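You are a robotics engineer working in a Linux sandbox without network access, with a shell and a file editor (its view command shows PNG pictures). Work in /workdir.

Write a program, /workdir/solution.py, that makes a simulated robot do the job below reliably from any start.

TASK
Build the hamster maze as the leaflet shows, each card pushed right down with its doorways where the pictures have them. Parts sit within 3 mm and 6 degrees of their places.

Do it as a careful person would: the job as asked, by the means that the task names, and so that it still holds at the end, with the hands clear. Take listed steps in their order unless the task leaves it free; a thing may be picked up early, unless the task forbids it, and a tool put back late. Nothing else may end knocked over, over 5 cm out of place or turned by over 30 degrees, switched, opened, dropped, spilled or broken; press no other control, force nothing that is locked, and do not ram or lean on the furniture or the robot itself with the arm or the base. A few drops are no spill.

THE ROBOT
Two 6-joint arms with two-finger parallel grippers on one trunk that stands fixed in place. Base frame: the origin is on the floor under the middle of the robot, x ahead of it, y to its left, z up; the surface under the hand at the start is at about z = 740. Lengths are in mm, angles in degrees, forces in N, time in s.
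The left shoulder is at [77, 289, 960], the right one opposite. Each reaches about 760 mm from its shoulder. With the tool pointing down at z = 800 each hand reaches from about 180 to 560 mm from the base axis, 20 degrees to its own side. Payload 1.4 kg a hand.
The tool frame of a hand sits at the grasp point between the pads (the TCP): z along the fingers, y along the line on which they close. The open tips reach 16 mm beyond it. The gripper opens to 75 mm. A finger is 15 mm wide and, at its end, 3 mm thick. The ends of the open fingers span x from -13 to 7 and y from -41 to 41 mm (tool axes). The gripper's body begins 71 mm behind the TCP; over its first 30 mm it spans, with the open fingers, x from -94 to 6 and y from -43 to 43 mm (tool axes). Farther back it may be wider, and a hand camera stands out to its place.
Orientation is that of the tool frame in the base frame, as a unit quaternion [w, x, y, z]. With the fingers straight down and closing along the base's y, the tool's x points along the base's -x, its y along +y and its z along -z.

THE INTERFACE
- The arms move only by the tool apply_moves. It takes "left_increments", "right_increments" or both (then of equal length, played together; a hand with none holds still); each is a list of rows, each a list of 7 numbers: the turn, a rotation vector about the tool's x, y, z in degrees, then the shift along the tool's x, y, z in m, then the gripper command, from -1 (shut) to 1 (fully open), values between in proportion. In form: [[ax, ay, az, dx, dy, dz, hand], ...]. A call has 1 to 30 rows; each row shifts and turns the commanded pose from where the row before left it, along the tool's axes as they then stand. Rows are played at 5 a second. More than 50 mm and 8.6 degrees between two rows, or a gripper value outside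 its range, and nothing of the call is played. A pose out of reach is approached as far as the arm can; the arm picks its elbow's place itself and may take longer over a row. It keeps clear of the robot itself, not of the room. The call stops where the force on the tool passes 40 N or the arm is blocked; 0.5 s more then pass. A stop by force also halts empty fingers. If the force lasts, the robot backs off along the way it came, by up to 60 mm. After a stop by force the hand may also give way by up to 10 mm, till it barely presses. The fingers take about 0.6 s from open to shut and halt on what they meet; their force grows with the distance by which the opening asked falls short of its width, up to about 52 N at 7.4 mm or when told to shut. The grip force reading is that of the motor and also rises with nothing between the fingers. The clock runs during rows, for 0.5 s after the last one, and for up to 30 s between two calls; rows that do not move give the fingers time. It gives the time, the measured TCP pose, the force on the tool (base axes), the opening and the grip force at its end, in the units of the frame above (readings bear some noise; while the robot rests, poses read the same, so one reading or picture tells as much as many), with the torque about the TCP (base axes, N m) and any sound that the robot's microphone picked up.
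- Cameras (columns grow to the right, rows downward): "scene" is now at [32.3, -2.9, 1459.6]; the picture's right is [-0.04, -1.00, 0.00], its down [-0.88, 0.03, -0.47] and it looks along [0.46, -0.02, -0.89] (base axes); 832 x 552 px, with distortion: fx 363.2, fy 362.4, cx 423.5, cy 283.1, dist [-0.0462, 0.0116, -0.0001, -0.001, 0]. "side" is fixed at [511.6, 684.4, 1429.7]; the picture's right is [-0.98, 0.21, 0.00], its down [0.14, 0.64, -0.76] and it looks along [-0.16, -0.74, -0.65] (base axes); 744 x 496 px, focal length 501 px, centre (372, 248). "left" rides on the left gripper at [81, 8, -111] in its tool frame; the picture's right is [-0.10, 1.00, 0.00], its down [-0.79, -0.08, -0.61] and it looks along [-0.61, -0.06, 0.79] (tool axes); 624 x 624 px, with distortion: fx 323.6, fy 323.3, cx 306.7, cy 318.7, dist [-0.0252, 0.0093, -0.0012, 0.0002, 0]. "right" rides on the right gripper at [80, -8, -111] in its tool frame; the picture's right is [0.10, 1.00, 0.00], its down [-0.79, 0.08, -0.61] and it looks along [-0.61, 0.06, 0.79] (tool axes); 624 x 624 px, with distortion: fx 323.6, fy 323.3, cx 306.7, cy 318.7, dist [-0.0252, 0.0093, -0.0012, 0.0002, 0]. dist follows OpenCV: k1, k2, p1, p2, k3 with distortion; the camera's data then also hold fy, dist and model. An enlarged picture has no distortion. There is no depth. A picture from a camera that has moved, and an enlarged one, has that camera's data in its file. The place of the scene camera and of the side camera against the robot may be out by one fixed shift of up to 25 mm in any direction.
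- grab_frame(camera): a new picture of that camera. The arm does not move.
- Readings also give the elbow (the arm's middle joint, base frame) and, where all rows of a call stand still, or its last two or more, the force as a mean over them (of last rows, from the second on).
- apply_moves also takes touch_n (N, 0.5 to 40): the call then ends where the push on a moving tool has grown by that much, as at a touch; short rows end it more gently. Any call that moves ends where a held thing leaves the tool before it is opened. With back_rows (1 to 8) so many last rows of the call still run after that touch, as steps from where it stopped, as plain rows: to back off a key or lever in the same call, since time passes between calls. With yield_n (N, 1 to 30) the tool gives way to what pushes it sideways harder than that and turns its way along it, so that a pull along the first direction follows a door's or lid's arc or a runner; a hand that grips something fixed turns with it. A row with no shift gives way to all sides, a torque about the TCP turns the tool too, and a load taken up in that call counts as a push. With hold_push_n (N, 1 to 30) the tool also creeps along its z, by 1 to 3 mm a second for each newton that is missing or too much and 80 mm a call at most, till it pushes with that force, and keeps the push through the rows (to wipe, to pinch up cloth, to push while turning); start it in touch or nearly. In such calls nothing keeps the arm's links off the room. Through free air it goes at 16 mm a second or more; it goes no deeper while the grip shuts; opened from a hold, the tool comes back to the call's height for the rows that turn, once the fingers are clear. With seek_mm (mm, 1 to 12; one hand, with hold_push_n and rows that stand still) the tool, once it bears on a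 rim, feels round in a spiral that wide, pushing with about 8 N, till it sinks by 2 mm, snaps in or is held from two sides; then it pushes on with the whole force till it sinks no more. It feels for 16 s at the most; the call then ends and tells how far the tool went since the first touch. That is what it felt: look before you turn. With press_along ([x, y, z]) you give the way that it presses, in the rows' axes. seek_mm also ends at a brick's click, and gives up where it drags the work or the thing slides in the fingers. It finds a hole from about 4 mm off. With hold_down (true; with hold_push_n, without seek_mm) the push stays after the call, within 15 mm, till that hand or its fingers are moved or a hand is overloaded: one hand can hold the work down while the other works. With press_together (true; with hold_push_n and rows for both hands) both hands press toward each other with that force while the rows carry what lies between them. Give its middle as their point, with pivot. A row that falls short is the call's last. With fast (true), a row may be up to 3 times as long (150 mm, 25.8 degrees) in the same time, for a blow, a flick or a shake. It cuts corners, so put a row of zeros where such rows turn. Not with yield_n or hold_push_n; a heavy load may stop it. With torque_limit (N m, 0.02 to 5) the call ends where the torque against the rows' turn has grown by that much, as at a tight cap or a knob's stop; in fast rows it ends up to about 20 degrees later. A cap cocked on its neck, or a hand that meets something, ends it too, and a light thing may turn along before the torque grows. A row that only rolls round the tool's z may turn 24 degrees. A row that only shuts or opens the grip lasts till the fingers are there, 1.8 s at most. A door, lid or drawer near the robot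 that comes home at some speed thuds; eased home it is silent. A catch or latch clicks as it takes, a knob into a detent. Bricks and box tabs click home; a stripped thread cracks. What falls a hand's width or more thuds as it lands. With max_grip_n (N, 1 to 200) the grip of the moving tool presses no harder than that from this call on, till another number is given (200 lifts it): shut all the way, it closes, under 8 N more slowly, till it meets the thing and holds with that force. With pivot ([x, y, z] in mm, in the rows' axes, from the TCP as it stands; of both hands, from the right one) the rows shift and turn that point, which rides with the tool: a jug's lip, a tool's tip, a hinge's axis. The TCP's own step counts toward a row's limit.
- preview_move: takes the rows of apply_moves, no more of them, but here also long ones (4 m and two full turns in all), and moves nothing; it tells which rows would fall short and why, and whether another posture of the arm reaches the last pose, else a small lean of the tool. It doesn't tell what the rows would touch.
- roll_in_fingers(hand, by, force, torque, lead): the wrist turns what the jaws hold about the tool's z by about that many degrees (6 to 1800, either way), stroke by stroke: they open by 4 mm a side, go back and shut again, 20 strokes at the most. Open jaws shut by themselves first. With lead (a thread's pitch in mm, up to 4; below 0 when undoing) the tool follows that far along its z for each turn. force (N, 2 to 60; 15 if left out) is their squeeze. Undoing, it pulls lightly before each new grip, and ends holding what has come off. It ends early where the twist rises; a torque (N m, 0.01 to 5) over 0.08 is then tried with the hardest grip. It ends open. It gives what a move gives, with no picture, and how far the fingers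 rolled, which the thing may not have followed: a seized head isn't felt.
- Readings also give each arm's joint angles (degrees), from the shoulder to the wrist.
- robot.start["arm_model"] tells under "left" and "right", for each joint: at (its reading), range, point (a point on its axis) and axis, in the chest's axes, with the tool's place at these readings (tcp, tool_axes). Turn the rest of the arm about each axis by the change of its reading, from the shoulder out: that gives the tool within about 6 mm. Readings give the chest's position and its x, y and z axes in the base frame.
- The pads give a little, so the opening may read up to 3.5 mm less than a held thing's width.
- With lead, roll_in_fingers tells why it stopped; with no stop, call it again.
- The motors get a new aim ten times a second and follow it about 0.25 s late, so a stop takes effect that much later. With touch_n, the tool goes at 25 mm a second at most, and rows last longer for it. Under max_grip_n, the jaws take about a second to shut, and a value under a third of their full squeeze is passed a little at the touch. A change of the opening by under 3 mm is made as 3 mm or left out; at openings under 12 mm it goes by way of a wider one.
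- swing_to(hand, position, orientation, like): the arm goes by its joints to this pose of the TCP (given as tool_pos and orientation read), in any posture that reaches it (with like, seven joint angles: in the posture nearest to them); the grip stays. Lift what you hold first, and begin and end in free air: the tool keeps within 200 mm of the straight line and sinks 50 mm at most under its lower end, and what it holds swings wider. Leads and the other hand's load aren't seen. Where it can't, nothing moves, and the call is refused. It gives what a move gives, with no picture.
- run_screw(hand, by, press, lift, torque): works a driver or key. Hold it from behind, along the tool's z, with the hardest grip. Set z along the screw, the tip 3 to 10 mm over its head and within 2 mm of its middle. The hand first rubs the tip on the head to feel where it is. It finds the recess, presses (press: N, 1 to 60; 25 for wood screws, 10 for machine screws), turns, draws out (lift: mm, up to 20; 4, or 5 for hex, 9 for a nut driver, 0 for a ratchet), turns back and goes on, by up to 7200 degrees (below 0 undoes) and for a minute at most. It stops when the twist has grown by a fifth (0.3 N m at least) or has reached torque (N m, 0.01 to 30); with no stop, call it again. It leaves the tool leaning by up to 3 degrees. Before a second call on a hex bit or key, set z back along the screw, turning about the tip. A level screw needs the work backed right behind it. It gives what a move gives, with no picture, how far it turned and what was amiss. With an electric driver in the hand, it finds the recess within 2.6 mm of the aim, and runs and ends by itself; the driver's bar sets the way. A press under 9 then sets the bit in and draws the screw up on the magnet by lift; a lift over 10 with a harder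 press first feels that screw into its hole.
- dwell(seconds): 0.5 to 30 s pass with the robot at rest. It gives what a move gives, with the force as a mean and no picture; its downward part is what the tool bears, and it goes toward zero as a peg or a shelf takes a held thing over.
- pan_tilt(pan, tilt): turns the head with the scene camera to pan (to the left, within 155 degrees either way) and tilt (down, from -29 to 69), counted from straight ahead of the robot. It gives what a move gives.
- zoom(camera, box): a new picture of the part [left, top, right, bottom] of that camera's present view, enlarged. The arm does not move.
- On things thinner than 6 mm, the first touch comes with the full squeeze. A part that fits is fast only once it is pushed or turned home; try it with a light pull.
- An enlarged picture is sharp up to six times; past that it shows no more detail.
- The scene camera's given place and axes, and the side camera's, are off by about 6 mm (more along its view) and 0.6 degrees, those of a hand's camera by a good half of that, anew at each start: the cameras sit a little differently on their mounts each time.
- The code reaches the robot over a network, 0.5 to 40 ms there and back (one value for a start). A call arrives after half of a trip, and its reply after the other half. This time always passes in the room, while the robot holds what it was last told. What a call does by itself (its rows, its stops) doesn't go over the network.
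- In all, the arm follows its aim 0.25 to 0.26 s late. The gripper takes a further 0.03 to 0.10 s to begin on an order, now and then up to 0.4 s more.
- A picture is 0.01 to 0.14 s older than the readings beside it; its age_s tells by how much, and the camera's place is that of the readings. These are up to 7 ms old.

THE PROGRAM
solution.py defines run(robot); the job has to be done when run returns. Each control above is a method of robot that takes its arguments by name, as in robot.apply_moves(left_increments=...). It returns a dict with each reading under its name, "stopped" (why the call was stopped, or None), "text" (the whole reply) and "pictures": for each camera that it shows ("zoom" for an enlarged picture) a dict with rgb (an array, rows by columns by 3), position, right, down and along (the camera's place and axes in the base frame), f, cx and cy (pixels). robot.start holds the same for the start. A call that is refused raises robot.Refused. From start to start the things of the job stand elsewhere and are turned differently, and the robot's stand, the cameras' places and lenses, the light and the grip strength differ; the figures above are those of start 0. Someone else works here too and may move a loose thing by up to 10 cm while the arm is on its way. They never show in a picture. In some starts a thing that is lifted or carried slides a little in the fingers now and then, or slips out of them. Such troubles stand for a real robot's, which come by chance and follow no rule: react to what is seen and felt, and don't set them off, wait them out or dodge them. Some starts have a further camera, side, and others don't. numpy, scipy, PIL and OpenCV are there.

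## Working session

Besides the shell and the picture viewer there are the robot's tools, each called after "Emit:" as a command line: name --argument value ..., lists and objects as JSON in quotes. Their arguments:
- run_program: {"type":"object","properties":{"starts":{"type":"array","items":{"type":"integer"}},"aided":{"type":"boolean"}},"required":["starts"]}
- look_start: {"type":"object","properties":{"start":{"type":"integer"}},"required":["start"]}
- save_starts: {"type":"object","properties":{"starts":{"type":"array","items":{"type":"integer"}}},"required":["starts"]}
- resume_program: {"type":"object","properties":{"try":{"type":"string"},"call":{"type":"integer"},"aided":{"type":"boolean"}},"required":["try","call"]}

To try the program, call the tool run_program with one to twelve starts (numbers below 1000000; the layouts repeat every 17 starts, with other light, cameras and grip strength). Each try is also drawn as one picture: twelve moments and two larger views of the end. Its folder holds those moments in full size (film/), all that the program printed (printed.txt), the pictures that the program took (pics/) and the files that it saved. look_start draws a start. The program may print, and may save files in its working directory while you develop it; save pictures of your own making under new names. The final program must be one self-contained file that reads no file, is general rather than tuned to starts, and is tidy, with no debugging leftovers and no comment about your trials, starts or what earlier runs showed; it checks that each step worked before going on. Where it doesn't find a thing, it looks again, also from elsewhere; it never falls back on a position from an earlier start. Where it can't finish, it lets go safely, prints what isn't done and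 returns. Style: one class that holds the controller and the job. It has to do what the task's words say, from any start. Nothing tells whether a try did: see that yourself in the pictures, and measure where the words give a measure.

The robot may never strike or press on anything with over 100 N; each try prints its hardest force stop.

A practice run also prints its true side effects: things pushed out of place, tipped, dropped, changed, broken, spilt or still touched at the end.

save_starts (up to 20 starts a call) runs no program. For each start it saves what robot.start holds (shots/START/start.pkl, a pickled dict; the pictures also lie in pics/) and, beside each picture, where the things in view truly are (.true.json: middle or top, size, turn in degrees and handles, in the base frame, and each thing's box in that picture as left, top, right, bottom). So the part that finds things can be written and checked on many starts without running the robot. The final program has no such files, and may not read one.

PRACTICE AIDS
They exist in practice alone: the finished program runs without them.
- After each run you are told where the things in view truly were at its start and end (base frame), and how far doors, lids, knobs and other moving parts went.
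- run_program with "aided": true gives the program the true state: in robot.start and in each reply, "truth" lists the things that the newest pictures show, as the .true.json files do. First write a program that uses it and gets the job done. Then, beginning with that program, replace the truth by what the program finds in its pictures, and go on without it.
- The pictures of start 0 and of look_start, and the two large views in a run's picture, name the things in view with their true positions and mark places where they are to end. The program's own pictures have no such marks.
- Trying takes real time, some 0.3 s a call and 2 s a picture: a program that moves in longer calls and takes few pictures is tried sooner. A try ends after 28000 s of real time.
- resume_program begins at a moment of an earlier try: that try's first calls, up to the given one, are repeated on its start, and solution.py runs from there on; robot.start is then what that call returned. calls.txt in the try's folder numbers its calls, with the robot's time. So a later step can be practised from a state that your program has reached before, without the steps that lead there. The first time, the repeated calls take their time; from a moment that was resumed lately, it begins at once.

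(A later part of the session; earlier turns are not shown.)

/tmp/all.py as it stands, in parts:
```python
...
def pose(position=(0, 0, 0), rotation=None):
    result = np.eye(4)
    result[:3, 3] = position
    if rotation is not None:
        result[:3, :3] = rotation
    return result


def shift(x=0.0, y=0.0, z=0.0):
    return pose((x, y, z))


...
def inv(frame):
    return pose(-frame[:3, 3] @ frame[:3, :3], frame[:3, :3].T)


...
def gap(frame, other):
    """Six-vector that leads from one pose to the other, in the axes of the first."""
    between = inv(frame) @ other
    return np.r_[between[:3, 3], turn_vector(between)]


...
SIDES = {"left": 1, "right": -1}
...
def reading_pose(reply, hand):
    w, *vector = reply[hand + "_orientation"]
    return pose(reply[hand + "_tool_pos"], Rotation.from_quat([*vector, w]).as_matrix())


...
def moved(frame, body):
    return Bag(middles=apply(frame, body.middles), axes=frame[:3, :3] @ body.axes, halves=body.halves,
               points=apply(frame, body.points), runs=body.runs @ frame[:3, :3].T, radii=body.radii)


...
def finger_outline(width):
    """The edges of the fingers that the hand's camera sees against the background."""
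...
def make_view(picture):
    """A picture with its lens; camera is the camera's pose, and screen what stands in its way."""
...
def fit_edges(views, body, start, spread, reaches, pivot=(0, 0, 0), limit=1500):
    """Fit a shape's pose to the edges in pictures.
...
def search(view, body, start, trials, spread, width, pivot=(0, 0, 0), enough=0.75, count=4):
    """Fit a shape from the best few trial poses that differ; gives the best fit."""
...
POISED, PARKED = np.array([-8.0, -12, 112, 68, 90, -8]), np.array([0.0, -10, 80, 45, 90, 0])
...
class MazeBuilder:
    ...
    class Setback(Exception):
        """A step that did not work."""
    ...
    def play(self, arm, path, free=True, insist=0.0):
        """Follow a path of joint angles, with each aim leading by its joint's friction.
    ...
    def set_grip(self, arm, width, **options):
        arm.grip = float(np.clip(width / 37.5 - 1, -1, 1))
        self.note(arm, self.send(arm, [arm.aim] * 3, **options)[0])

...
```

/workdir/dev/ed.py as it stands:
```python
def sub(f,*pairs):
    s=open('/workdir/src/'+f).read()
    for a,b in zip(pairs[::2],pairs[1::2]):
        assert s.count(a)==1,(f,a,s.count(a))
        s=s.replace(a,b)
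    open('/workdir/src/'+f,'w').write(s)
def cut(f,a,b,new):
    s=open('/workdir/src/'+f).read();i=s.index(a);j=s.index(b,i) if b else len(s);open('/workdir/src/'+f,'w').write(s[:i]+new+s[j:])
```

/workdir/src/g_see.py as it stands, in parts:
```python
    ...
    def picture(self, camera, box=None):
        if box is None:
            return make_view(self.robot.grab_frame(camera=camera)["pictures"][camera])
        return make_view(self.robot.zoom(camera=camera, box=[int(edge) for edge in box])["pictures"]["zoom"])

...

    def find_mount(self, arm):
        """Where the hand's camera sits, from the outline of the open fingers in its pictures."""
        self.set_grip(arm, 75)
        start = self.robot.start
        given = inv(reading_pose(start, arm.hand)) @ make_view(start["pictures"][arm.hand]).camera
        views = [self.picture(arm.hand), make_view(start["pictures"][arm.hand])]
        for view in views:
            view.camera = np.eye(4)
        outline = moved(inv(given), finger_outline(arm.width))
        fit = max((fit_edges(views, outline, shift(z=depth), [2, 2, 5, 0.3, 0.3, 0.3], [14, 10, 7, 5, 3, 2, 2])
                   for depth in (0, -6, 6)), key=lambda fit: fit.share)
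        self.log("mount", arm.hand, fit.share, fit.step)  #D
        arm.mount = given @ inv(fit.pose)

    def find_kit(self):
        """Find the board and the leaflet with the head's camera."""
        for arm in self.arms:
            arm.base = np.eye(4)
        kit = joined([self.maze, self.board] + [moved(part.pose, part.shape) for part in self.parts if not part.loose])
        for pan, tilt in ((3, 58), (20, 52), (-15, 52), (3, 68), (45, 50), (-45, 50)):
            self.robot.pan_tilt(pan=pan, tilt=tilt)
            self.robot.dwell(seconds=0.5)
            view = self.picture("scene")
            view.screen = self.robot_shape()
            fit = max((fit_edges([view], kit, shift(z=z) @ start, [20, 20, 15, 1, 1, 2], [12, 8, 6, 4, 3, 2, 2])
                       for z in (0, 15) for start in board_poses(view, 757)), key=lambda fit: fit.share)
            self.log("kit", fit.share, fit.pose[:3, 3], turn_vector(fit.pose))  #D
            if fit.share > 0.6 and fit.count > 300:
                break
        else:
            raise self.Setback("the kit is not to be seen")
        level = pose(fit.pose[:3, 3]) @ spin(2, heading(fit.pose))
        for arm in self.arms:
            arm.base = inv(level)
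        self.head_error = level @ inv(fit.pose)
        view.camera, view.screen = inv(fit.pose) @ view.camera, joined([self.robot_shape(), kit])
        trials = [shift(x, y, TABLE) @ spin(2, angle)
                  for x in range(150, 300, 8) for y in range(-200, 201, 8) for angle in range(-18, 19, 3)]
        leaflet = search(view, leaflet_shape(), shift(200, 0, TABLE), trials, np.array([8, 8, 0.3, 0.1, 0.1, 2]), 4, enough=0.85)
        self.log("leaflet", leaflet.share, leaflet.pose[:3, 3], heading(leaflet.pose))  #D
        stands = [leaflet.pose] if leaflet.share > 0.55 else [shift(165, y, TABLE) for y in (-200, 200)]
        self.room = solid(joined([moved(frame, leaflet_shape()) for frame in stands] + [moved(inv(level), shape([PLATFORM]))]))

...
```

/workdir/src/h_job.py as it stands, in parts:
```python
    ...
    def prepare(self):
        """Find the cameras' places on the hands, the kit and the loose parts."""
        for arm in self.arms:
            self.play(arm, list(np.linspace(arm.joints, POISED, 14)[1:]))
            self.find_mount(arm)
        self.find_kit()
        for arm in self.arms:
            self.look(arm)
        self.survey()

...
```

Emit:
run_program --starts '[54,59,34,44]' --aided true

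```text
start 54: the program ran to its end; ended at 1099 s after 662 calls; force stops 0; side effects: none; picture: runs/031_start54/film.png
truly, at the start (base frame, mm): striped hurdle middle [283.0, 306.0, 766.0], turned -61.0 degrees; striped hurdle middle [413.0, 229.0, 766.0], turned -27.0 degrees; purple treat cup middle [374.0, 418.0, 751.0], turned 50.0 degrees; blue maze card middle [438.0, 200.0, 785.0], turned 0.0 degrees; yellow maze card middle [438.0, 262.0, 785.0], turned 0.0 degrees; pink maze card middle [458.0, -222.0, 785.0], turned 0.0 degrees; white maze card middle [458.0, -274.0, 785.0], turned 0.0 degrees; orange maze card middle [458.0, -170.0, 785.0], turned 0.0 degrees; green start gate middle [498.0, -335.0, 795.0], turned -90.0 degrees; red goal gate middle [423.0, -335.0, 795.0], turned -90.0 degrees; black maze flag middle [523.0, 337.0, 814.0], turned -90.0 degrees; maze base middle [423.0, 10.0, 788.0], turned -90.0 degrees; hamster maze kit board middle [423.0, 10.0, 758.0], turned -90.0 degrees
truly, at the end (base frame, mm): striped hurdle middle [423.0, 104.0, 772.0], turned 90.0 degrees; striped hurdle middle [424.0, -82.0, 772.0], turned -90.0 degrees; purple treat cup middle [484.0, -83.0, 774.0], turned 76.0 degrees; blue maze card middle [392.0, 10.0, 791.0], turned -90.0 degrees; yellow maze card middle [454.0, 10.0, 791.0], turned -90.0 degrees; pink maze card middle [423.0, 72.0, 791.0], turned 0.0 degrees; white maze card middle [423.0, 10.0, 791.0], turned 0.0 degrees; orange maze card middle [422.0, -52.0, 791.0], turned 0.0 degrees; green start gate middle [325.0, 103.0, 801.0], turned -90.0 degrees; red goal gate middle [522.0, -83.0, 801.0], turned -90.0 degrees; black maze flag middle [528.0, -39.0,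 820.0], turned -91.0 degrees
The maze is built.
real 1504 cpu 174 {'apply_moves': 955, 'grab_frame': 158, 'pan_tilt': 21, 'dwell': 19, 'zoom': 55, 'swing_to': 108}

start 59: the program ran to its end; ended at 124 s after 63 calls; force stops 0; side effects: maze yellow is still touched; picture: runs/031_start59/film.png
truly, at the start (base frame, mm): striped hurdle middle [391.0, 406.0, 766.0], turned -110.0 degrees; striped hurdle middle [205.0, 143.0, 746.0], turned 64.0 degrees; purple treat cup middle [206.0, 304.0, 755.0], turned -91.0 degrees; blue maze card middle [388.0, 250.0, 785.0], turned 0.0 degrees; yellow maze card middle [388.0, 312.0, 785.0], turned 0.0 degrees; pink maze card middle [408.0, -172.0, 785.0], turned 0.0 degrees; white maze card middle [408.0, -224.0, 785.0], turned 0.0 degrees; orange maze card middle [408.0, -120.0, 785.0], turned 0.0 degrees; green start gate middle [448.0, -285.0, 795.0], turned -90.0 degrees; red goal gate middle [373.0, -285.0, 795.0], turned -90.0 degrees; black maze flag middle [473.0, 387.0, 814.0], turned -90.0 degrees; maze base middle [373.0, 60.0, 788.0], turned -90.0 degrees; hamster maze kit board middle [373.0, 60.0, 758.0], turned -90.0 degrees
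truly, at the end (base frame, mm): striped hurdle middle [391.0, 406.0, 766.0], turned -110.0 degrees; striped hurdle middle [205.0, 143.0, 746.0], turned 64.0 degrees; purple treat cup middle [206.0, 304.0, 755.0], turned -91.0 degrees; blue maze card middle [388.0, 250.0, 785.0], turned 0.0 degrees; yellow maze card middle [388.0, 311.0, 785.0], turned 0.0 degrees; pink maze card middle [408.0, -172.0, 785.0], turned 0.0 degrees; white maze card middle [408.0, -224.0, 785.0], turned 0.0 degrees; orange maze card middle [408.0, -120.0, 785.0], turned 0.0 degrees; green start gate middle [448.0, -285.0, 795.0], turned -90.0 degrees; red goal gate middle [373.0, -285.0, 795.0], turned -90.0 degrees; black maze flag middle [473.0, 387.0, 814.0], turned -90.0 degrees; maze base middle [373.0, 60.0, 788.0], turned -90.0 degrees; hamster maze kit board middle [373.0, 60.0, 758.0], turned -90.0 degrees
ABORT too many setbacks
real 180 cpu 48 {'apply_moves': 80, 'grab_frame': 19, 'pan_tilt': 1, 'dwell': 2, 'zoom': 12, 'swing_to': 2}

start 34: the program ran to its end; ended at 818 s after 408 calls; force stops 0; side effects: none; picture: runs/031_start34/film.png
truly, at the start (base frame, mm): striped hurdle middle [537.0, 96.0, 746.0], turned 92.0 degrees; striped hurdle middle [277.0, 370.0, 749.0], turned 44.0 degrees; purple treat cup middle [517.0, 13.0, 768.0], turned -5.0 degrees; blue maze card middle [388.0, 150.0, 785.0], turned 0.0 degrees; yellow maze card middle [388.0, 212.0, 785.0], turned 0.0 degrees; pink maze card middle [408.0, -272.0, 785.0], turned 0.0 degrees; white maze card middle [408.0, -324.0, 785.0], turned 0.0 degrees; orange maze card middle [408.0, -220.0, 785.0], turned 0.0 degrees; green start gate middle [448.0, -385.0, 795.0],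 turned -90.0 degrees; red goal gate middle [373.0, -385.0, 795.0], turned -90.0 degrees; black maze flag middle [473.0, 287.0, 814.0], turned -90.0 degrees; maze base middle [373.0, -40.0, 788.0], turned -90.0 degrees; hamster maze kit board middle [373.0, -40.0, 758.0], turned -90.0 degrees; hamster maze leaflet middle [672.0, 28.0, 873.0], turned -86.0 degrees
truly, at the end (base frame, mm): striped hurdle middle [306.0, 293.0, 766.0], turned -180.0 degrees; striped hurdle middle [330.0, -31.0, 772.0], turned -46.0 degrees; purple treat cup middle [434.0, -134.0, 774.0], turned -151.0 degrees; blue maze card middle [388.0, 150.0, 785.0], turned 0.0 degrees; yellow maze card middle [388.0, 212.0, 785.0], turned 0.0 degrees; pink maze card middle [408.0, -272.0, 785.0], turned 0.0 degrees; white maze card middle [408.0, -324.0, 785.0], turned 0.0 degrees; orange maze card middle [408.0, -220.0, 785.0], turned 0.0 degrees; green start gate middle [448.0, -385.0, 795.0], turned -90.0 degrees; red goal gate middle [373.0, -385.0, 795.0], turned -90.0 degrees; black maze flag middle [473.0, 287.0, 814.0], turned -90.0 degrees; maze base middle [373.0, -40.0, 788.0], turned -90.0 degrees; hamster maze kit board middle [373.0, -40.0, 758.0], turned -90.0 degrees; hamster maze leaflet middle [672.0, 28.0, 873.0], turned -86.0 degrees
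ABORT too many setbacks
real 1088 cpu 279 {'apply_moves': 566, 'grab_frame': 94, 'pan_tilt': 8, 'dwell': 5, 'zoom': 71, 'swing_to': 50}

start 44: the program ran to its end; ended at 1097 s after 668 calls; force stops 0; side effects: none; picture: runs/031_start44/film.png
truly, at the start (base frame, mm): striped hurdle middle [491.0, 527.0, 749.0], turned -158.0 degrees; striped hurdle middle [226.0, 480.0, 766.0], turned 140.0 degrees; purple treat cup middle [208.0, 423.0, 751.0], turned 103.0 degrees; blue maze card middle [388.0, 300.0, 785.0], turned 0.0 degrees; yellow maze card middle [388.0, 362.0, 785.0], turned 0.0 degrees; pink maze card middle [408.0, -122.0, 785.0], turned 0.0 degrees; white maze card middle [408.0, -174.0, 785.0], turned 0.0 degrees; orange maze card middle [408.0, -70.0, 785.0], turned 0.0 degrees; green start gate middle [448.0, -235.0, 795.0], turned -90.0 degrees; red goal gate middle [373.0, -235.0, 795.0], turned -90.0 degrees; black maze flag middle [473.0, 436.0, 814.0], turned -90.0 degrees
truly, at the end (base frame, mm): striped hurdle middle [373.0, 202.0, 772.0], turned -90.0 degrees; striped hurdle middle [373.0, 17.0, 772.0], turned 89.0 degrees; purple treat cup middle [435.0, 16.0, 774.0], turned -31.0 degrees; blue maze card middle [342.0, 110.0, 791.0], turned -90.0 degrees; yellow maze card middle [404.0, 110.0, 791.0], turned -90.0 degrees; pink maze card middle [374.0, 172.0, 791.0], turned 0.0 degrees; white maze card middle [373.0, 110.0, 791.0], turned 0.0 degrees; orange maze card middle [373.0, 48.0, 791.0], turned 0.0 degrees; green start gate middle [275.0, 203.0, 801.0], turned -90.0 degrees; red goal gate middle [471.0, 17.0, 801.0], turned -90.0 degrees; black maze flag middle [478.0, 61.0, 820.0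], turned -91.0 degrees
The maze is built.
real 1574 cpu 206 {'apply_moves': 977, 'grab_frame': 160, 'pan_tilt': 28, 'dwell': 23, 'zoom': 59, 'swing_to': 108}
```

```bash
cd /workdir; for s in 54 44 59 34; do echo "== $s"; ./Q $s; done; ./S 59 200 | tail -42
```

```text
== 54

21 purple cup left 10.9 set
   !!  51 SHORT left None ["left hand out of reach, approached as far as the arm can: row 1 (row 1: the arm can't take that pose from this posture; short by

54 purple cup right 4.2
   !!  60 SETBACK the purple cup is not where it was

67 purple cup right 6.7
   !!  73 SETBACK the purple cup is not where it was

80 purple cup right 7.0 set
118 right hurdle left 27.9 set
149 right hurdle right 2.4 C@192 IN True 0.7
218 left hurdle left 3.2 IN True 0.76
265 purple cup right 4.0 IN True 1.13
302 blue card left 1.6 IN True 
337 yellow card left 2.3 IN True 
388 pink card right 3.2 IN True 
426 white card right 1.9 IN True 
463 orange card right 1.6 IN True 
503 green gate right 3.4 SLID@524 IN True 
548 red gate right 4.5 IN True 
596 flag left 9.2 C@638 IN True 
== 44

22 purple cup left 17.2 set
54 purple cup right 4.4 IN True 0.56
99 right hurdle left 4.1 C@141 IN True 0.67
164 left hurdle left 34.6 set
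203 left hurdle left 17.9 set
241 left hurdle left 1.8 IN True 0.97
277 blue card left 1.2 IN True 
314 yellow card left 1.4 IN True 
354 pink card left 4.0 IN True 
396 white card right 3.2 IN True 
442 orange card right 1.8 SLID@461 IN True 
480 green gate right 5.0 IN True 
525 red gate right 4.7 IN True 
580 flag left 3.4 C@629 C@645 IN True 
== 59

31 purple cup left 29.8
   !!  42 SETBACK the left hand has met something on its way down

43 purple cup left 37.4
   !!  53 SETBACK the left hand has met something on its way down

54 purple cup left 44.3
   !!  63 SETBACK the left hand has met something on its way down

== 34

22 purple cup right 6.4 IN True 0.68
72 right hurdle left 7.2
   !!  81 SHORT left None ["left hand out of reach, approached as far as the arm can: row 3 (row 3: the arm would meet the robot's body; short by 4.0 mm and

   !!  83 SHORT left None ["left hand out of reach, approached as far as the arm can: row 1 (row 1: the arm would meet the robot's body; short by 4.0 mm and

   !!  84 SETBACK the left hand has met something on its way down

85 right hurdle left 9.8 set
118 right hurdle right 2.0
   !!  131 SETBACK the fingers have missed the right hurdle

145 right hurdle right 4.3 SLID@165 set
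178 left hurdle left 30.3 set
208 left hurdle left 16.0 set
245 left hurdle left 2.0 IN False 4.87
283 left hurdle left 2.3 SLID@307 IN False 11.41
320 left hurdle left 26.2 set set
356 left hurdle left 16.2 set
389 right hurdle right 2.0
   !!  408 SETBACK the fingers have missed the right hurdle

 21 examine purple cup [-168.24 243.41 -1.86] 0.64 48 1.0 [-167.46 243.99 -1.86] [-1. 0.01 0.03] [(0.81, 88), (0.77, 92), (0.62, 88), (0.41, 180)]
 21 study [0.81 0.77 0.62 0.41]
 26 examine purple cup [-167.46 243.99 -1.86] 0.63 48 1.0 [-167.56 243.65 -1.86] [-1. 0.01 0.03] [(0.81, 88), (0.73, 92), (0.61, 88), (0.53, 88)]
 26 study [1.47 1.51 1.06 0.87]
 31 examine purple cup [-168.2 244.25 -1.86] 0.6 46 0.98 [-168.38 243.85 -1.86] [-1. 0.03 0.03] [(0.77, 88), (0.75, 92), (0.59, 88), (0.52, 88)]
 31 study [2.12 2.26 1.61 1.46]
 31 PICK purple cup left 29.8 width 30.5 gape 22 (-6, -12, 0) [-0.37 -0.14 -0.92] [-161.34 246.86 12.43]
 35 follow 0.73 45 1.0 [-0.3 -0.49 0.02]
 39 follow 0.75 48 1.0 [-1.78 -0.21 0.32]
 42 SETBACK the left hand has met something on its way down
 43 PICK purple cup left 37.4 width 30.5 gape 9.73 (-6, -12, 0) [-0.37 -0.13 -0.92] [-157.74 246.36 14.55]
 47 follow 0.8 47 1.0 [-1.08 -0.26 0.18]
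 50 follow 0.74 46 1.0 [-0.18 0.03 0.79]
 53 SETBACK the left hand has met something on its way down
 54 PICK purple cup left 44.3 width 30.5 gape 22 (-12, -12, 0) [-0.36 -0.25 -0.9] [-161.66 248.43 15.64]
 58 follow 0.73 45 1.0 [-0.94 0.03 0.11]
 61 follow 0.75 47 1.0 [0.32 0.35 0.36]
 63 SETBACK the left hand has met something on its way down
```

```bash
cd /workdir && ./S 34 190 | awk '$1>=108 && $1<=180' | grep -v " down\| study" ; ./L 34 | awk '$1>=389' | cut -c1-170
```

```text
 108 held 0.92 88 [0. -0.03 0. 0.04 -0. 0.04] slid 0.93 90 [0.08 0.07 -0.38] 0.28 
 108 TRUE held minus est [0.18 -0.24 -0.29] tilt 0 est 0.38
 117 TRUE striped hurdle [-42. 9. 15.] yaw 45.0 tilt 0 foot 6.0
 118 examine right hurdle [-42. 10. 15.] 1.0 173 0.96 [-41.78 9.15 15.] [0. 0. 1.] [(1.22, 0), (0.99, 180), (0.91, 90), (0.84, 90)]
 118 PICK right hurdle right 2.0 width 12 gape 22 (0, 0, 0) [0. 0. -1.] [-41.07 9.86 30.]
 122 follow 0.95 158 0.94 [-0.33 0.01 0.08]
 125 follow 0.93 155 0.87 [0.27 -0.05 0.05]
 128 follow 0.92 153 0.67 [0.09 -0.07 -0.02]
 129 at grasp [-0.09 0.15 1.35 0.11 0.17 -0.07]
 130 width 0.0
 131 SETBACK the fingers have missed the right hurdle
 138 examine right hurdle [-41.67 9.1 15.] 0.92 139 0.81 [-41.95 9.49 15.] [-0. 0. 1.] [(1.09, 0), (0.99, 180), (0.62, 45), (0.56, 36)]
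 145 examine right hurdle [-41.95 9.49 15.] 0.9 144 0.61 [-41.73 9.37 15.] [0. 0. 1.] [(1.01, 0), (0.87, 180), (0.39, 90), (0.37, 90)]
 145 PICK right hurdle right 4.3 width 12 gape 22 (0, 0, 0) [-0.12 -0.12 -0.98] [-33.55 17.58 29.6]
 149 follow 0.97 138 1.0 [0.12 0.06 0.21]
 154 follow 0.95 140 1.0 [-0.38 -0.07 -0.09]
 158 follow 0.98 149 1.0 [0.05 -0.06 -0.07]
 158 at grasp [-0.55 0.3 -0.76 -0.03 -0.09 0.3]
 159 width 11.2
 160 TRUE striped hurdle [-43. 10. 15.] yaw 45.0 tilt 2 foot 6.0
 163 TRUE striped hurdle [164. 136. -11.] yaw 92.0 tilt 90 foot -17.0
 163 held 0.92 95 [0. 0.74 -0. -0.31 -0. 0.61] slid 0.83 105 [0.13 -0.87 -0.09] 0.64 
 163 TRUE held minus est [0.03 0.33 0.03] tilt 2 est 2.04
 163 PLACE 8.6 [-42. 10. 6.] [0. 0. 1.] False
 165 held 0.61 63 [-0. -0.06 -0. 0.01 -0. -0.03] slid 0.81 110 [0.15 -0.78 1.3] 3.65 SLID
 165 TRUE held minus est [0.44 -0.11 -0.92] tilt 4 est 1.59
 168 held 0.82 109 [0. 0.01 0. -0.09 -0. 0.08] slid 0.81 99 [0.01 0.15 -1.06] 0.72 
 168 TRUE held minus est [0.32 -0.35 -0.89] tilt 4 est 0.59
 177 TRUE striped hurdle [-43. 8. 15.] yaw -46.0 tilt 0 foot 6.0
 178 examine left hurdle [164.33 136.25 -11.] 0.77 103 0.85 [163.69 135.85 -11.] [1. 0.03 -0.] [(0.94, 90), (0.82, 90), (0.71, 99), (0.68, 82)]
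 178 PICK left hurdle left 30.3 width 44 gape 22 (0, 8, -4) [0.34 0.01 -0.94] [163.23 135.14 4.79]
 389 examine right hurdle [-42. 10. 15.] 0.98 139 0.96 [-43.2 8.6 15.] [-0. -0. 1.] [(1.19, 0), (0.91, 180), (0.74, 90), (0.69, 90)]
 389 study [1.19 0.91 0.74 0.69]
 389 PICK right hurdle right 2.0 width 12 gape 22 (0, 0, 0) [0. 0. -1.] [-42.5 7.88 30.]
 390 route 1 0.0 66
 392 route 1 0.0 60
 395 look right 0.89 709 [-2.21 -2.43 0.33 -0.07 0.02 -0.02] [0.05 0.06 0.07 0.02]
 396 follow 0.93 151 0.93 [0.07 0.06 -0.03]
 400 look right 0.88 888 [-1.68 -1.21 -0.01 0.01 -0.07 0.05] [0.03 0.04 0.06 0.01]
 401 follow 0.91 152 0.88 [-0.03 -0.25 -0.06]
 404 look right 0.85 764 [-1.59 -1.59 0.04 0.04 -0.04 0.01] [0.02 0.03 0.05 0.01]
 405 follow 0.97 161 0.84 [0.02 -0. 0.07]
 406 at grasp [0.01 0.12 0.01 0.01 -0.41 0.07]
 407 width 0.0
 408 SETBACK the fingers have missed the right hurdle
```

```bash
cd /workdir && python3 dev/v.py 34 123:1.5 127:1.5 398:1.5 402:1.5 404:1.5 406:1.5
```

```text
(no output)
```

View /tmp/a.png

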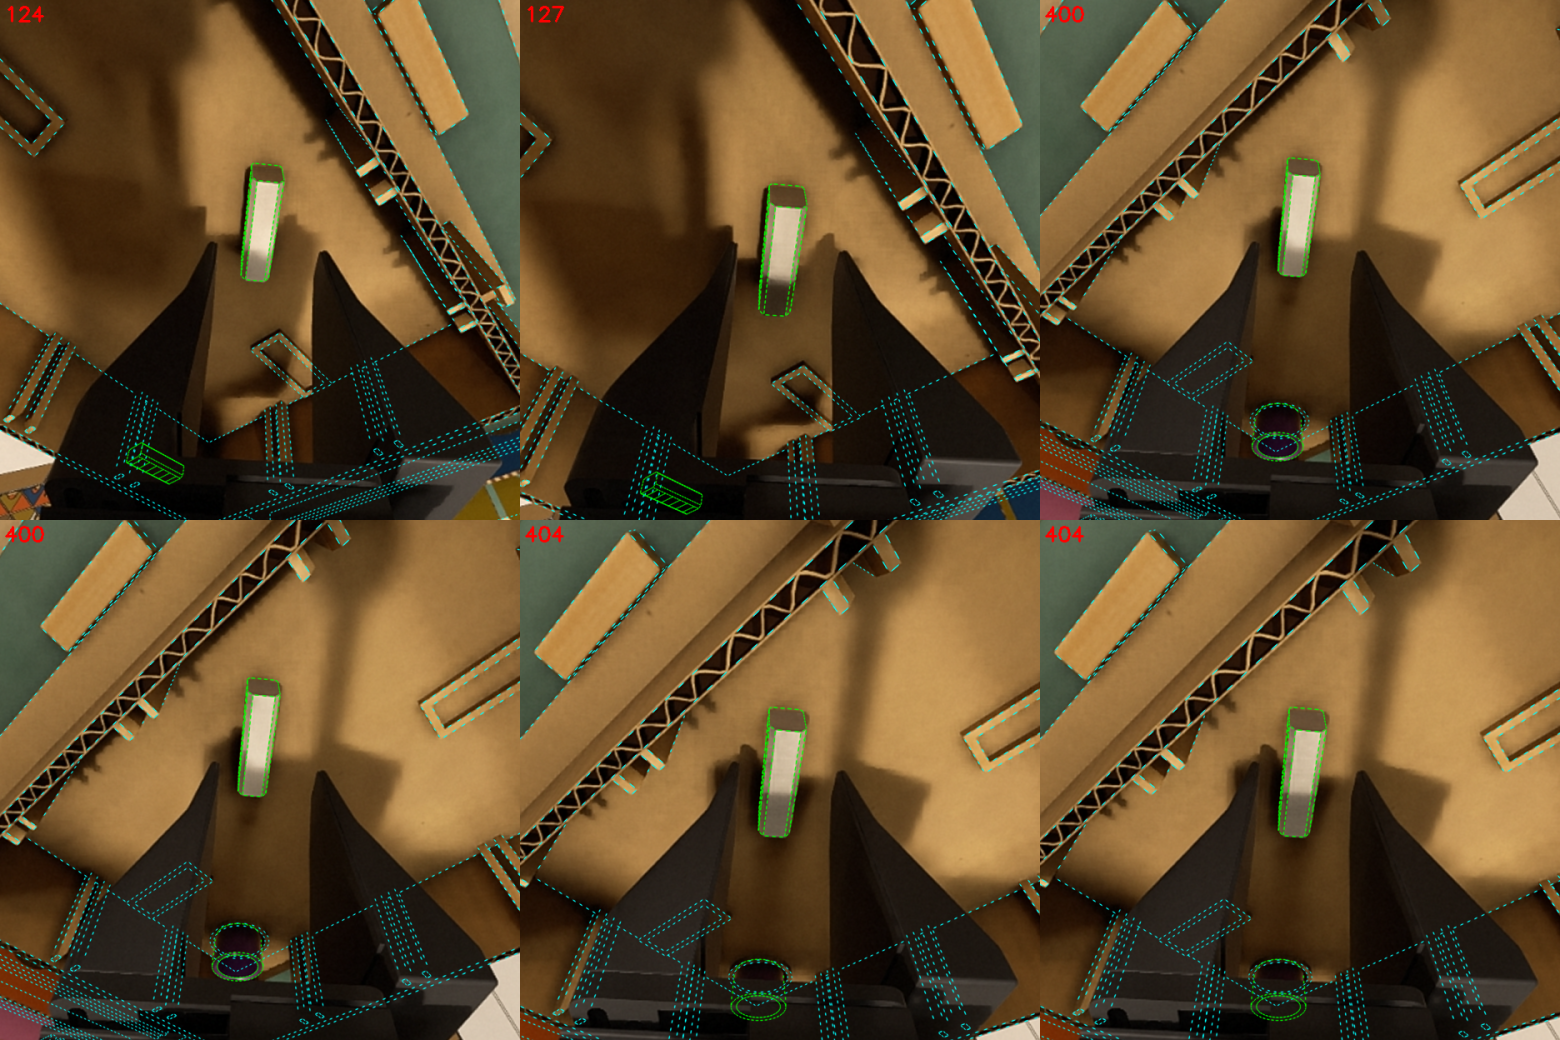

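```bash
cd /workdir && grep -H "mount" runs/02[4-9]*/log.txt runs/03*/log.txt | sed 's/  */ /g; s/runs.//; s/.log.txt//' | cut -c1-120; ./L 34 | head -8 | cut -c1-150; python3 - <<'E'
import json,glob
for f in sorted(glob.glob('/workdir/runs/031_start34/pics/000_*.json')):
    if 'true' not in f: print(f,open(f).read()[:600])
E
```

```text
028_start36: 3 mount left 0.96 [ 1.87 -2.2 4.01 -0.02 -0.1 0.14]
028_start36: 6 mount right 0.97 [ -0.48 -1.31 -10.47 -0.05 0.17 -0.38]
028_start40: 3 mount left 0.97 [ 0.52 -0.66 -6.21 -0.24 -0.04 0.03]
028_start40: 6 mount right 0.96 [-1.42 -6.1 5.52 0. 0.17 0.27]
029_start37: 3 mount left 0.99 [-0.63 0.51 -7.62 0.04 -0.1 -0.17]
029_start37: 6 mount right 0.96 [-2.14 0.37 -3.5 -0.26 0.15 0.01]
029_start39: 3 mount left 0.99 [ 0.22 1.3 1.89 0.05 -0.15 0.19]
029_start39: 6 mount right 0.97 [ 0.39 -2.99 7.53 0.17 0.21 0.09]
029_start41: 3 mount left 0.96 [ 1.42 -2.02 12.79 0.29 -0.15 -0.02]
029_start41: 6 mount right 0.98 [ 1.02 -2.39 5.15 0.11 0.38 0.2 ]
029_start42: 3 mount left 0.96 [ 0.3 -0.39 8.51 0.01 -0.18 0.05]
029_start42: 6 mount right 0.97 [-0.26 -3.51 -2.3 0.22 0.18 -0.02]
031_start34: 3 mount left 0.97 [ 1.38 -1.09 1.6 0.06 -0.06 0.05]
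031_start34: 6 mount right 0.57 [ 4.75 -2.14 5.49 0.22 0.27 -0.28]
031_start44: 3 mount left 0.98 [ 0.44 -2.43 0.2 0.2 -0.18 0.02]
031_start44: 6 mount right 0.99 [-1.7 1.52 -4.13 0.18 0.33 0.24]
031_start54: 3 mount left 0.99 [3.06 1.8 1.8 0.16 0.1 0.28]
031_start54: 6 mount right 0.97 [-1.56 -1.17 -1.47 -0.04 0.18 -0.1 ]
031_start59: 3 mount left 0.99 [ 0.89 -0.21 -6.81 0.32 -0.16 -0.17]
031_start59: 6 mount right 0.54 [-2.96 -0.6 -5.71 -0.24 -0.14 0.23]
 3 mount left 0.97 [1.38 -1.09 1.6 0.06 -0.06 0.05]
 6 mount right 0.57 [4.75 -2.14 5.49 0.22 0.27 -0.28]
 9 kit 0.8 [384.61 -44.43 768.91] [-0.12 -0.18 -0.4]
 9 leaflet 0.86 [203.44 61.97 -16.99] 4.06
 10 look left 0.86 688 [-14.82 -2.04 -11.66 -0.16 -2.45 -1.39] [0.42 0.35 0.45 0.04]
 11 look right 0.85 676 [-14.73 -2.66 0.39 -3.07 0.66 4.2] [0.41 0.31 0.32 0.03]
 11 route 1 0.0 27
 12 route 1 0.0 27
/workdir/runs/031_start34/pics/000_left.json {"position": [224.2, 146.0, 1116.3], "right": [0.1062, 0.9943, -0.0135], "down": [0.7823, -0.0752, 0.6183], "along": [0.6137, -0.0762, -0.7859], "f": 323.6, "cx": 306.7, "cy": 318.7, "fy": 323.3, "dist": [-0.0252, 0.0093, -0.0012, 0.0002, 0], "model": "radial", "age_s": 0.034}
/workdir/runs/031_start34/pics/000_right.json {"position": [231.1, -129.0, 1094.0], "right": [-0.1166, 0.9931, 0.0074], "down": [0.7801, 0.0869, 0.6195], "along": [0.6147, 0.0779, -0.7849], "f": 323.6, "cx": 306.7, "cy": 318.7, "fy": 323.3, "dist": [-0.0252, 0.0093, -0.0012, 0.0002, 0], "model": "radial", "age_s": 0.038}
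/workdir/runs/031_start34/pics/000_scene.json {"position": [29.7, -6.6, 1457.7], "right": [-0.0873, -0.9962, 0.0], "down": [-0.8932, 0.0783, -0.4427], "along": [0.4411, -0.0387, -0.8966], "f": 444.7, "cx": 423.5, "cy": 283.1, "fy": 443.7, "dist": [-0.0462, 0.0116, -0.0001, -0.001, 0], "model": "radial", "age_s": 0.028}
/workdir/runs/031_start34/pics/000_side.json {"position": [412.5, 651.8, 1492.2], "right": [-0.9999, 0.012, 0.0], "down": [0.0086, 0.7186, -0.6953], "along": [-0.0083, -0.6953, -0.7187], "f": 457.6, "cx": 372.0, "cy": 248.0, "age_s": 0.053}
```

```bash
cd /workdir && cat > dev/t53.py <<'E'
exec(open('/workdir/dev/lib.py').read())
ims=[]
for n in range(34):
    S=pickle.load(open(f'shots/{n}/start.pkl','rb'));row=[]
    for hand in SIDES:
        v=make_view(S['pictures'][hand]);given=inv(reading_pose(S,hand))@v.camera;v.camera=np.eye(4);w=S[hand+'_gripper_width']
        outline=moved(inv(given),finger_outline(w))
        old=max((fit_edges([v],outline,shift(z=d),[2,2,5,.3,.3,.3],[14,10,7,5,3,2,2]) for d in (0,-6,6)),key=lambda f:f.share)
        trials=[shift(x,y,z) for x in range(-9,10) for y in range(-9,10) for z in range(-20,21,2)]
        t=time.time();new=search(v,outline,np.eye(4),trials,np.array([2,2,5,.3,.3,.3]),3,enough=0.93,count=12)
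        row.append('%.2f %s | %.2f %s %.1fs'%(old.share,old.pose[:3,3].round(1),new.share,new.pose[:3,3].round(1),time.time()-t))
    print(n,'   ||  '.join(row))
E
python3 dev/t53.py 2>&1 | sed 's/  */ /g'
```

```text
0 0.90 [ 0.9 -2.1 -2.3] | 0.90 [ 1. -2.3 -2.2] 0.6s || 0.89 [ 1.7 0.1 -0.5] | 0.89 [ 1.9 0.2 -0.6] 0.5s
1 0.97 [ 1. -0.3 6.5] | 0.96 [ 1.1 -0.2 6.5] 0.3s || 0.94 [ 2.2 -3.5 -2. ] | 0.94 [ 2.5 -3.6 -2. ] 0.2s
2 0.95 [-0. -1.9 4.1] | 0.95 [ 0. -2. 4.2] 0.2s || 0.97 [ 0.3 0.6 -2.9] | 0.97 [ 0.3 0.7 -2.9] 0.2s
3 0.91 [ 2. -3.4 5.5] | 0.91 [ 2.2 -3.5 5.6] 0.5s || 0.98 [ 0.2 1.7 -5.8] | 0.97 [ 0.2 1.8 -5.9] 0.2s
4 0.98 [ 1.8 -0.8 -0.6] | 0.98 [ 2.1 -0.9 -0.6] 0.2s || 0.95 [1.4 0.8 0.3] | 0.95 [1.6 0.8 0.3] 0.2s
5 0.99 [ 0.1 0.7 -7. ] | 0.99 [ 0.1 0.7 -7.1] 0.2s || 0.96 [ 0.9 -1.2 3. ] | 0.96 [ 1. -1.3 3. ] 0.2s
6 0.94 [ 0.3 0.9 -4.1] | 0.95 [ 0.4 0.9 -4.1] 0.3s || 0.99 [0.5 0.3 1.2] | 0.99 [0.7 0.4 1.2] 0.2s
7 0.99 [-0.8 -1.1 -5.8] | 0.99 [-0.9 -1.2 -5.8] 0.2s || 0.96 [0.4 0.6 6.2] | 0.96 [0.5 0.7 6.2] 0.2s
8 0.97 [-2.2 0.3 -4.9] | 0.96 [-2.5 0.4 -5. ] 0.2s || 0.98 [ 1.9 -0.6 -2.7] | 0.98 [ 2.1 -0.6 -2.8] 0.2s
9 0.91 [0.6 1.7 0.4] | 0.92 [0.6 1.6 0.4] 0.4s || 0.99 [0.1 1.2 2.3] | 0.99 [0.1 1.3 2.3] 0.3s
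10 1.00 [ 1.9 2. -2.4] | 1.00 [ 2.1 2.1 -2.4] 0.2s || 0.97 [-1.5 -1.1 3.3] | 0.97 [-1.7 -1.2 3.3] 0.2s
11 0.94 [-0. 2. -4.3] | 0.94 [ 0.1 2.1 -4.4] 0.2s || 0.97 [ 0.2 -0.9 -2.3] | 0.97 [ 0.3 -0.9 -2.3] 0.2s
12 0.96 [1. 1.7 2.6] | 0.96 [1. 1.8 2.6] 0.2s || 0.99 [-1.9 0.1 8.6] | 0.99 [-2.2 0.2 8.6] 0.2s
13 0.98 [ 0.5 -1.9 9.4] | 0.98 [ 0.6 -1.9 9.4] 0.2s || 0.98 [-1.2 1.9 -1.6] | 0.98 [-1.3 2.1 -1.7] 0.2s
14 0.98 [ 0.5 -0.7 -1.2] | 0.98 [ 0.5 -0.7 -1.2] 0.2s || 0.97 [ 0.9 -3.3 0.3] | 0.97 [ 1.1 -3.4 0.3] 0.2s
15 0.98 [2.7 0. 9.2] | 0.98 [3. 0.1 9.2] 0.2s || 0.95 [-2.1 -1.2 -7.1] | 0.95 [-2.4 -1.2 -7.1] 0.2s
16 0.96 [ 1.6 -4. 0.5] | 0.96 [ 1.8 -4.1 0.5] 0.2s || 0.97 [-0.8 1.2 -5.3] | 0.97 [-0.8 1.4 -5.4] 0.2s
17 0.97 [-2.9 2.6 1.1] | 0.97 [-3.3 2.8 1. ] 0.3s || 0.90 [-1.5 0.6 9.3] | 0.91 [-1.6 0.3 9.6] 0.5s
18 0.92 [-1. 0.5 2.2] | 0.92 [-1.1 0.6 2.1] 0.4s || 0.97 [0.4 0.2 3.5] | 0.97 [0.5 0.2 3.5] 0.2s
19 0.99 [0.8 1.7 1.4] | 0.99 [0.9 1.8 1.4] 0.2s || 0.59 [ 1.8 -3. -3.2] | 0.96 [ 3.3 -1.9 -11. ] 0.2s
20 0.97 [ 2.1 -0.4 4.8] | 0.97 [ 2.3 -0.4 4.8] 0.2s || 0.96 [ 1.9 -2.8 -3.5] | 0.96 [ 2.2 -3. -3.4] 0.2s
21 0.95 [ 3.3 -1.3 -2.4] | 0.95 [ 3.7 -1.4 -2.4] 0.2s || 0.93 [-2.9 1.8 8.6] | 0.94 [-3.3 1.8 8.6] 0.2s
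22 0.56 [ 2.8 0. -7.3] | 0.98 [ 6. -1.6 3.9] 0.2s || 0.99 [-1.6 -0.6 -2.6] | 0.99 [-1.7 -0.5 -2.7] 0.3s
23 0.99 [-3.5 -0.7 3.8] | 0.99 [-4.1 -0.7 3.8] 0.2s || 0.99 [-1.8 0. 4.4] | 0.99 [-2. 0. 4.4] 0.2s
24 0.98 [ 1.4 -2.2 -4.6] | 0.97 [ 1.6 -2.2 -4.6] 0.2s || 0.96 [-2.6 0.4 -1.8] | 0.96 [-2.9 0.5 -1.9] 0.2s
25 1.00 [ 1.4 2.6 -2.9] | 1.00 [ 1.6 2.7 -2.9] 0.2s || 0.99 [-2.3 -0.7 -1.6] | 0.99 [-2.5 -0.7 -1.6] 0.2s
26 0.95 [-0.7 -1.9 3.8] | 0.95 [-0.8 -2. 3.8] 0.3s || 0.97 [ 3.2 -4.8 5.7] | 0.97 [ 3.7 -5. 5.8] 0.3s
27 0.96 [-0.7 -2.8 -0.2] | 0.96 [-0.9 -3. -0.2] 0.2s || 0.98 [-2.4 -0.4 -5.7] | 0.98 [-2.6 -0.4 -5.7] 0.2s
28 0.93 [ 2.6 -0.8 8.1] | 0.94 [ 3. -0.8 8.1] 0.2s || 0.98 [ 2.3 -1.6 8. ] | 0.98 [ 2.6 -1.7 8. ] 0.2s
29 0.99 [-1.6 -0. -1.8] | 0.99 [-1.8 -0. -1.8] 0.2s || 1.00 [ 0.9 1.7 -1.1] | 1.00 [ 0.9 1.8 -1.2] 0.2s
30 0.98 [ 0.6 2.4 -0.3] | 0.98 [ 0.7 2.5 -0.4] 0.2s || 0.98 [-1.1 3.8 7.8] | 0.98 [-1.2 4. 7.8] 0.2s
31 0.98 [-0.6 -0.5 -6.7] | 0.97 [-0.7 -0.5 -6.7] 0.2s || 0.99 [-1.4 0.1 -2.8] | 0.99 [-1.6 0.1 -2.8] 0.2s
32 0.97 [-4. 0.7 1.8] | 0.97 [-4.6 0.8 1.8] 0.2s || 0.99 [-1.6 0.9 -2.3] | 0.99 [-1.8 0.9 -2.3] 0.3s
33 0.95 [ 2.6 -4.1 -2.2] | 0.95 [ 3. -4.2 -2.2] 0.2s || 0.99 [-2.6 1.3 0.6] | 0.99 [-2.9 1.4 0.6] 0.2s
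```

```bash
cd /workdir && cat > /tmp/e4.py <<'E'
exec(open('dev/ed.py').read())
cut('g_see.py','    def find_mount(','    def find_kit','''    def find_mount(self, arm):
        """Where the hand's camera sits, from the outline of the open fingers against different backgrounds."""
        self.set_grip(arm, 75)
        views = [make_view(self.robot.start["pictures"][arm.hand])]
        given = inv(reading_pose(self.robot.start, arm.hand)) @ views[0].camera
        outline, spread = moved(inv(given), finger_outline(arm.width)), np.array([2, 2, 5, 0.3, 0.3, 0.3])
        trials = [shift(*offset) for offset in itertools.product(range(-9, 10), range(-9, 10), range(-20, 21, 2))]
        for posture in (POISED, PARKED, POISED + [25, 0, 0, 0, 0, 0]):
            self.play(arm, list(np.linspace(arm.joints, posture, 14)[1:]))
            views = [self.picture(arm.hand), views[0]]
            for view in views:
                view.camera = np.eye(4)
            starts = [search(view, outline, np.eye(4), trials, spread, 3, enough=0.93, count=12).pose for view in views]
            fit = max((fit_edges(views, outline, start, spread, [4, 3, 2, 2]) for start in starts), key=lambda fit: fit.share)
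            self.log("mount", arm.hand, fit.share, gap(np.eye(4), fit.pose))  #D
            if fit.share > 0.82:
                arm.mount = given @ inv(fit.pose)
                return
        raise self.Setback("the " + arm.hand + " camera does not show the fingers")

''')
sub('h_job.py','''            self.play(arm, list(np.linspace(arm.joints, POISED, 14)[1:]))
''','')
E
python3 /tmp/e4.py; ./S 34 190 | awk '$1>=245 && $1<=322' | grep -v " study"
```

```text
 245 examine left hurdle [-1.11 336.13 9.] 0.84 83 1.0 [-0.89 336.3 9.] [0. 0. 1.] [(1.03, 0), (0.77, 180), (0.67, 90), (0.66, 90)]
 245 PICK left hurdle left 2.0 width 12 gape 22 (0, 0, 0) [0. 0. -1.] [-0.2 337.01 24.]
 249 follow 0.9 150 0.96 [0.09 -0.24 -0.04]
 252 follow 0.91 152 0.93 [-0.16 0.26 0.03]
 256 follow 0.91 151 0.66 [0.37 -0.37 -0.26]
 258 at grasp [-0.33 -0.42 0.76 0.37 0.38 -0.09]
 259 width 11.2
 263 held 0.81 81 [0. 0.01 0. -0.14 0. 0.01] slid 0.82 83 [0.08 -0.48 -1.44] 1.89 
 263 TRUE held minus est [-0.29 -0.54 -0.2] tilt 0 est 0.18
 263 PLACE 0.9 [0. 93. 6.] [0. 0. 1.] True
 270 side view scene 0.88 336 [-0.15 0.27 0.41 -0.04 -0.01 0.05] [0.25 0.09 0.43]
 270 closely 0.86 151 [-0.63 -0.07 1.37 0.33 -0.03 -0.01] slid 0.84 145 [-0.35 1.28 -0.99] 1.32 
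 270 TRUE held minus est [0.49 0.36 -0.05] tilt 1 est 0.22
 273 held 0.8 49 [-0. 0.13 -0. -0.09 -0. 0.07] slid 0.91 59 [0.01 -1.91 2.63] 2.69 
 273 TRUE held minus est [0.32 0.3 1.72] tilt 1 est 1.14
 273 hover [0.27 -0.38 2.63 0.35 -0.74 2.47] 8.73
 274 down [1.1 0.34 4.63 0.16 -0.02 -0.47]
 275 down [-0.32 -1.06 0.59 -0.26 0.4 -0.47]
 276 down [0.26 -0.26 -1.42 0.06 0.06 0.03]
 276 IN left hurdle True
 282 TRUE striped hurdle [0. 94. 15.] yaw -90.0 tilt 0 foot 6.0
 283 examine left hurdle [0. 93. 15.] 0.95 125 0.92 [-1.09 95.18 18.73] [0.02 -0.05 1.] [(1.15, 3), (0.93, 177), (0.76, 159), (0.43, 35)]
 283 placed False 4.87
 283 PICK left hurdle left 2.3 width 12 gape 22 (0, 0, 0) [-0.02 0.05 -1.] [-0.84 93.46 33.66]
 287 follow 0.91 109 0.79 [0. 1.38 -0.8]
 291 follow 0.83 90 0.6 [-0.96 0.36 -0.43]
 294 follow 0.83 76 0.44 [0.04 0.12 -0.2]
 296 at grasp [0.3 -0.15 -0.45 0.39 0.06 0.21]
 297 width 11.5
 298 TRUE striped hurdle [1. 94. 16.] yaw -90.0 tilt 9 foot 6.0
 301 held 0.79 78 [0. 0.09 0. -0.05 0. 0.2] slid 0.82 82 [0.05 1.32 -1.61] 1.79 
 301 TRUE held minus est [-0.95 -1.7 -3.86] tilt 6 est 3.18
 301 PLACE 0.8 [0. 93. 6.] [0. 0. 1.] True
 307 side view scene 0.89 342 [-0.05 0.29 0.34 -0.03 -0.02 0.04] [0.24 0.08 0.41]
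 307 closely 0.61 104 [-1.12 0.05 0.26 0.05 -0.49 0.06] slid 0.71 146 [-0.62 6.38 -2.92] 13.65 SLID
 307 TRUE held minus est [-1.06 -0.59 3.26] tilt 6 est 2.49
 310 held 0.7 50 [0. 0.08 -0. -0.13 0. 0.13] slid 0.81 67 [-0.01 -4.21 -0.15] 5.37 
 310 TRUE held minus est [-0.23 -0.35 3.03] tilt 4 est 0.84
 310 hover [-0.35 -0.93 2.77 -0.41 -0.69 2.33] 8.41
 311 down [-0.2 -0.68 2.79 -0.11 0.5 0.31]
 312 down [-0.66 -1.16 1.74 -0.24 0.62 0.31]
 313 down [-0.15 -1.25 -0.27 -0.26 0.36 -0.04]
 313 IN left hurdle True
 319 TRUE striped hurdle [3. 93. 14.] yaw -89.0 tilt 69 foot 5.0
 319 TRUE striped hurdle [-43. 9. 15.] yaw -46.0 tilt 0 foot 6.0
 320 examine left hurdle [0. 93. 15.] 0.85 117 0.95 [2.34 92.98 15.61] [0.94 0.02 0.34] [(0.96, 70), (0.8, 110), (0.7, 90), (0.67, 90)]
 320 placed False 11.41
 320 PICK left hurdle left 26.2 width 18 gape 22 (6, 0, 0) [0.24 0.01 -0.97] [-1.44 91.8 31.15]
```

```bash
cd /workdir && ./L 54 | awk '$1>=52 && $1<=92' | grep -v "route" | cut -c1-170; python3 dev/v.py 54 59:2:r 59:2 72:2:r
```

```text
 53 look left 0.84 1203 [-0.78 0.13 0.65 -0.08 -0.09 0.28] [0.05 0.04 0.07 0.01]
 53 TRUE purple treat cup [-43. 7. 17.] yaw 1.0 tilt 0 foot 6.0
 54 examine purple cup [-42. 10. 17.] 0.78 73 0.67 [-42.97 6.98 17.] [-0. 0. 1.] [(0.87, 0), (0.5, 88), (0.46, 88), (0.46, 180)]
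 54 study [0.87 0.5 0.46 0.46]
 54 PICK purple cup right 4.2 width 30.5 gape 22 (0, 0, 0) [-0.24 0.24 -0.94] [-39.38 3.44 27.93]
 59 look right 0.36 446 [-8.65 4.2 -1.62 -1.33 -1.8 1.17] [0.09 0.11 0.12 0.03]
 60 follow 0.1 9 0.74 [-2.03 -2.15 -0.]
 60 SETBACK the purple cup is not where it was
 66 look left 0.84 1239 [-0.15 0.8 -0.08 0.11 -0.01 -0.17] [0.05 0.04 0.07 0.01]
 67 examine purple cup [-42.97 6.98 17.] 0.78 73 0.65 [-42.93 7.03 17.] [-0. 0. 1.] [(0.87, 0), (0.52, 88), (0.51, 180), (0.45, 88)]
 67 study [0.87 0.52 0.51 0.45]
 67 PICK purple cup right 6.7 width 30.5 gape 16 (0, 0, 0) [-0.3 0.17 -0.94] [-38.55 4.53 27.93]
 72 look right 0.4 540 [-9.02 -3.57 -1.41 -2.13 -1.79 1.52] [0.07 0.11 0.09 0.03]
 73 follow 0.06 6 0.75 [-3.73 -1.58 -0.]
 73 SETBACK the purple cup is not where it was
 79 look left 0.84 1235 [-0.26 0.23 -0.05 0.08 -0.06 -0.05] [0.05 0.05 0.07 0.01]
 80 examine purple cup [-42.93 7.03 17.] 0.8 75 0.66 [-42.93 6.98 17.] [-0. 0. 1.] [(0.89, 0), (0.51, 180), (0.49, 88), (0.47, 88)]
 80 study [0.89 0.51 0.49 0.47]
 80 PICK purple cup right 7.0 width 30.5 gape 22 (0, 0, 0) [0. -0. -1.] [-42.95 7.98 37.]
 85 look right 0.82 757 [5.62 -16.59 6.49 -0.8 0.22 0.22] [0.08 0.06 0.07 0.02]
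 86 follow 0.89 85 0.35 [0.43 0.02 -0.39]
 91 look right 0.89 682 [1.37 0.94 -0.13 -0.04 0.17 -0.07] [0.06 0.04 0.09 0.02]
 92 follow 0.87 79 0.25 [-0.19 0.26 -0.77]
```

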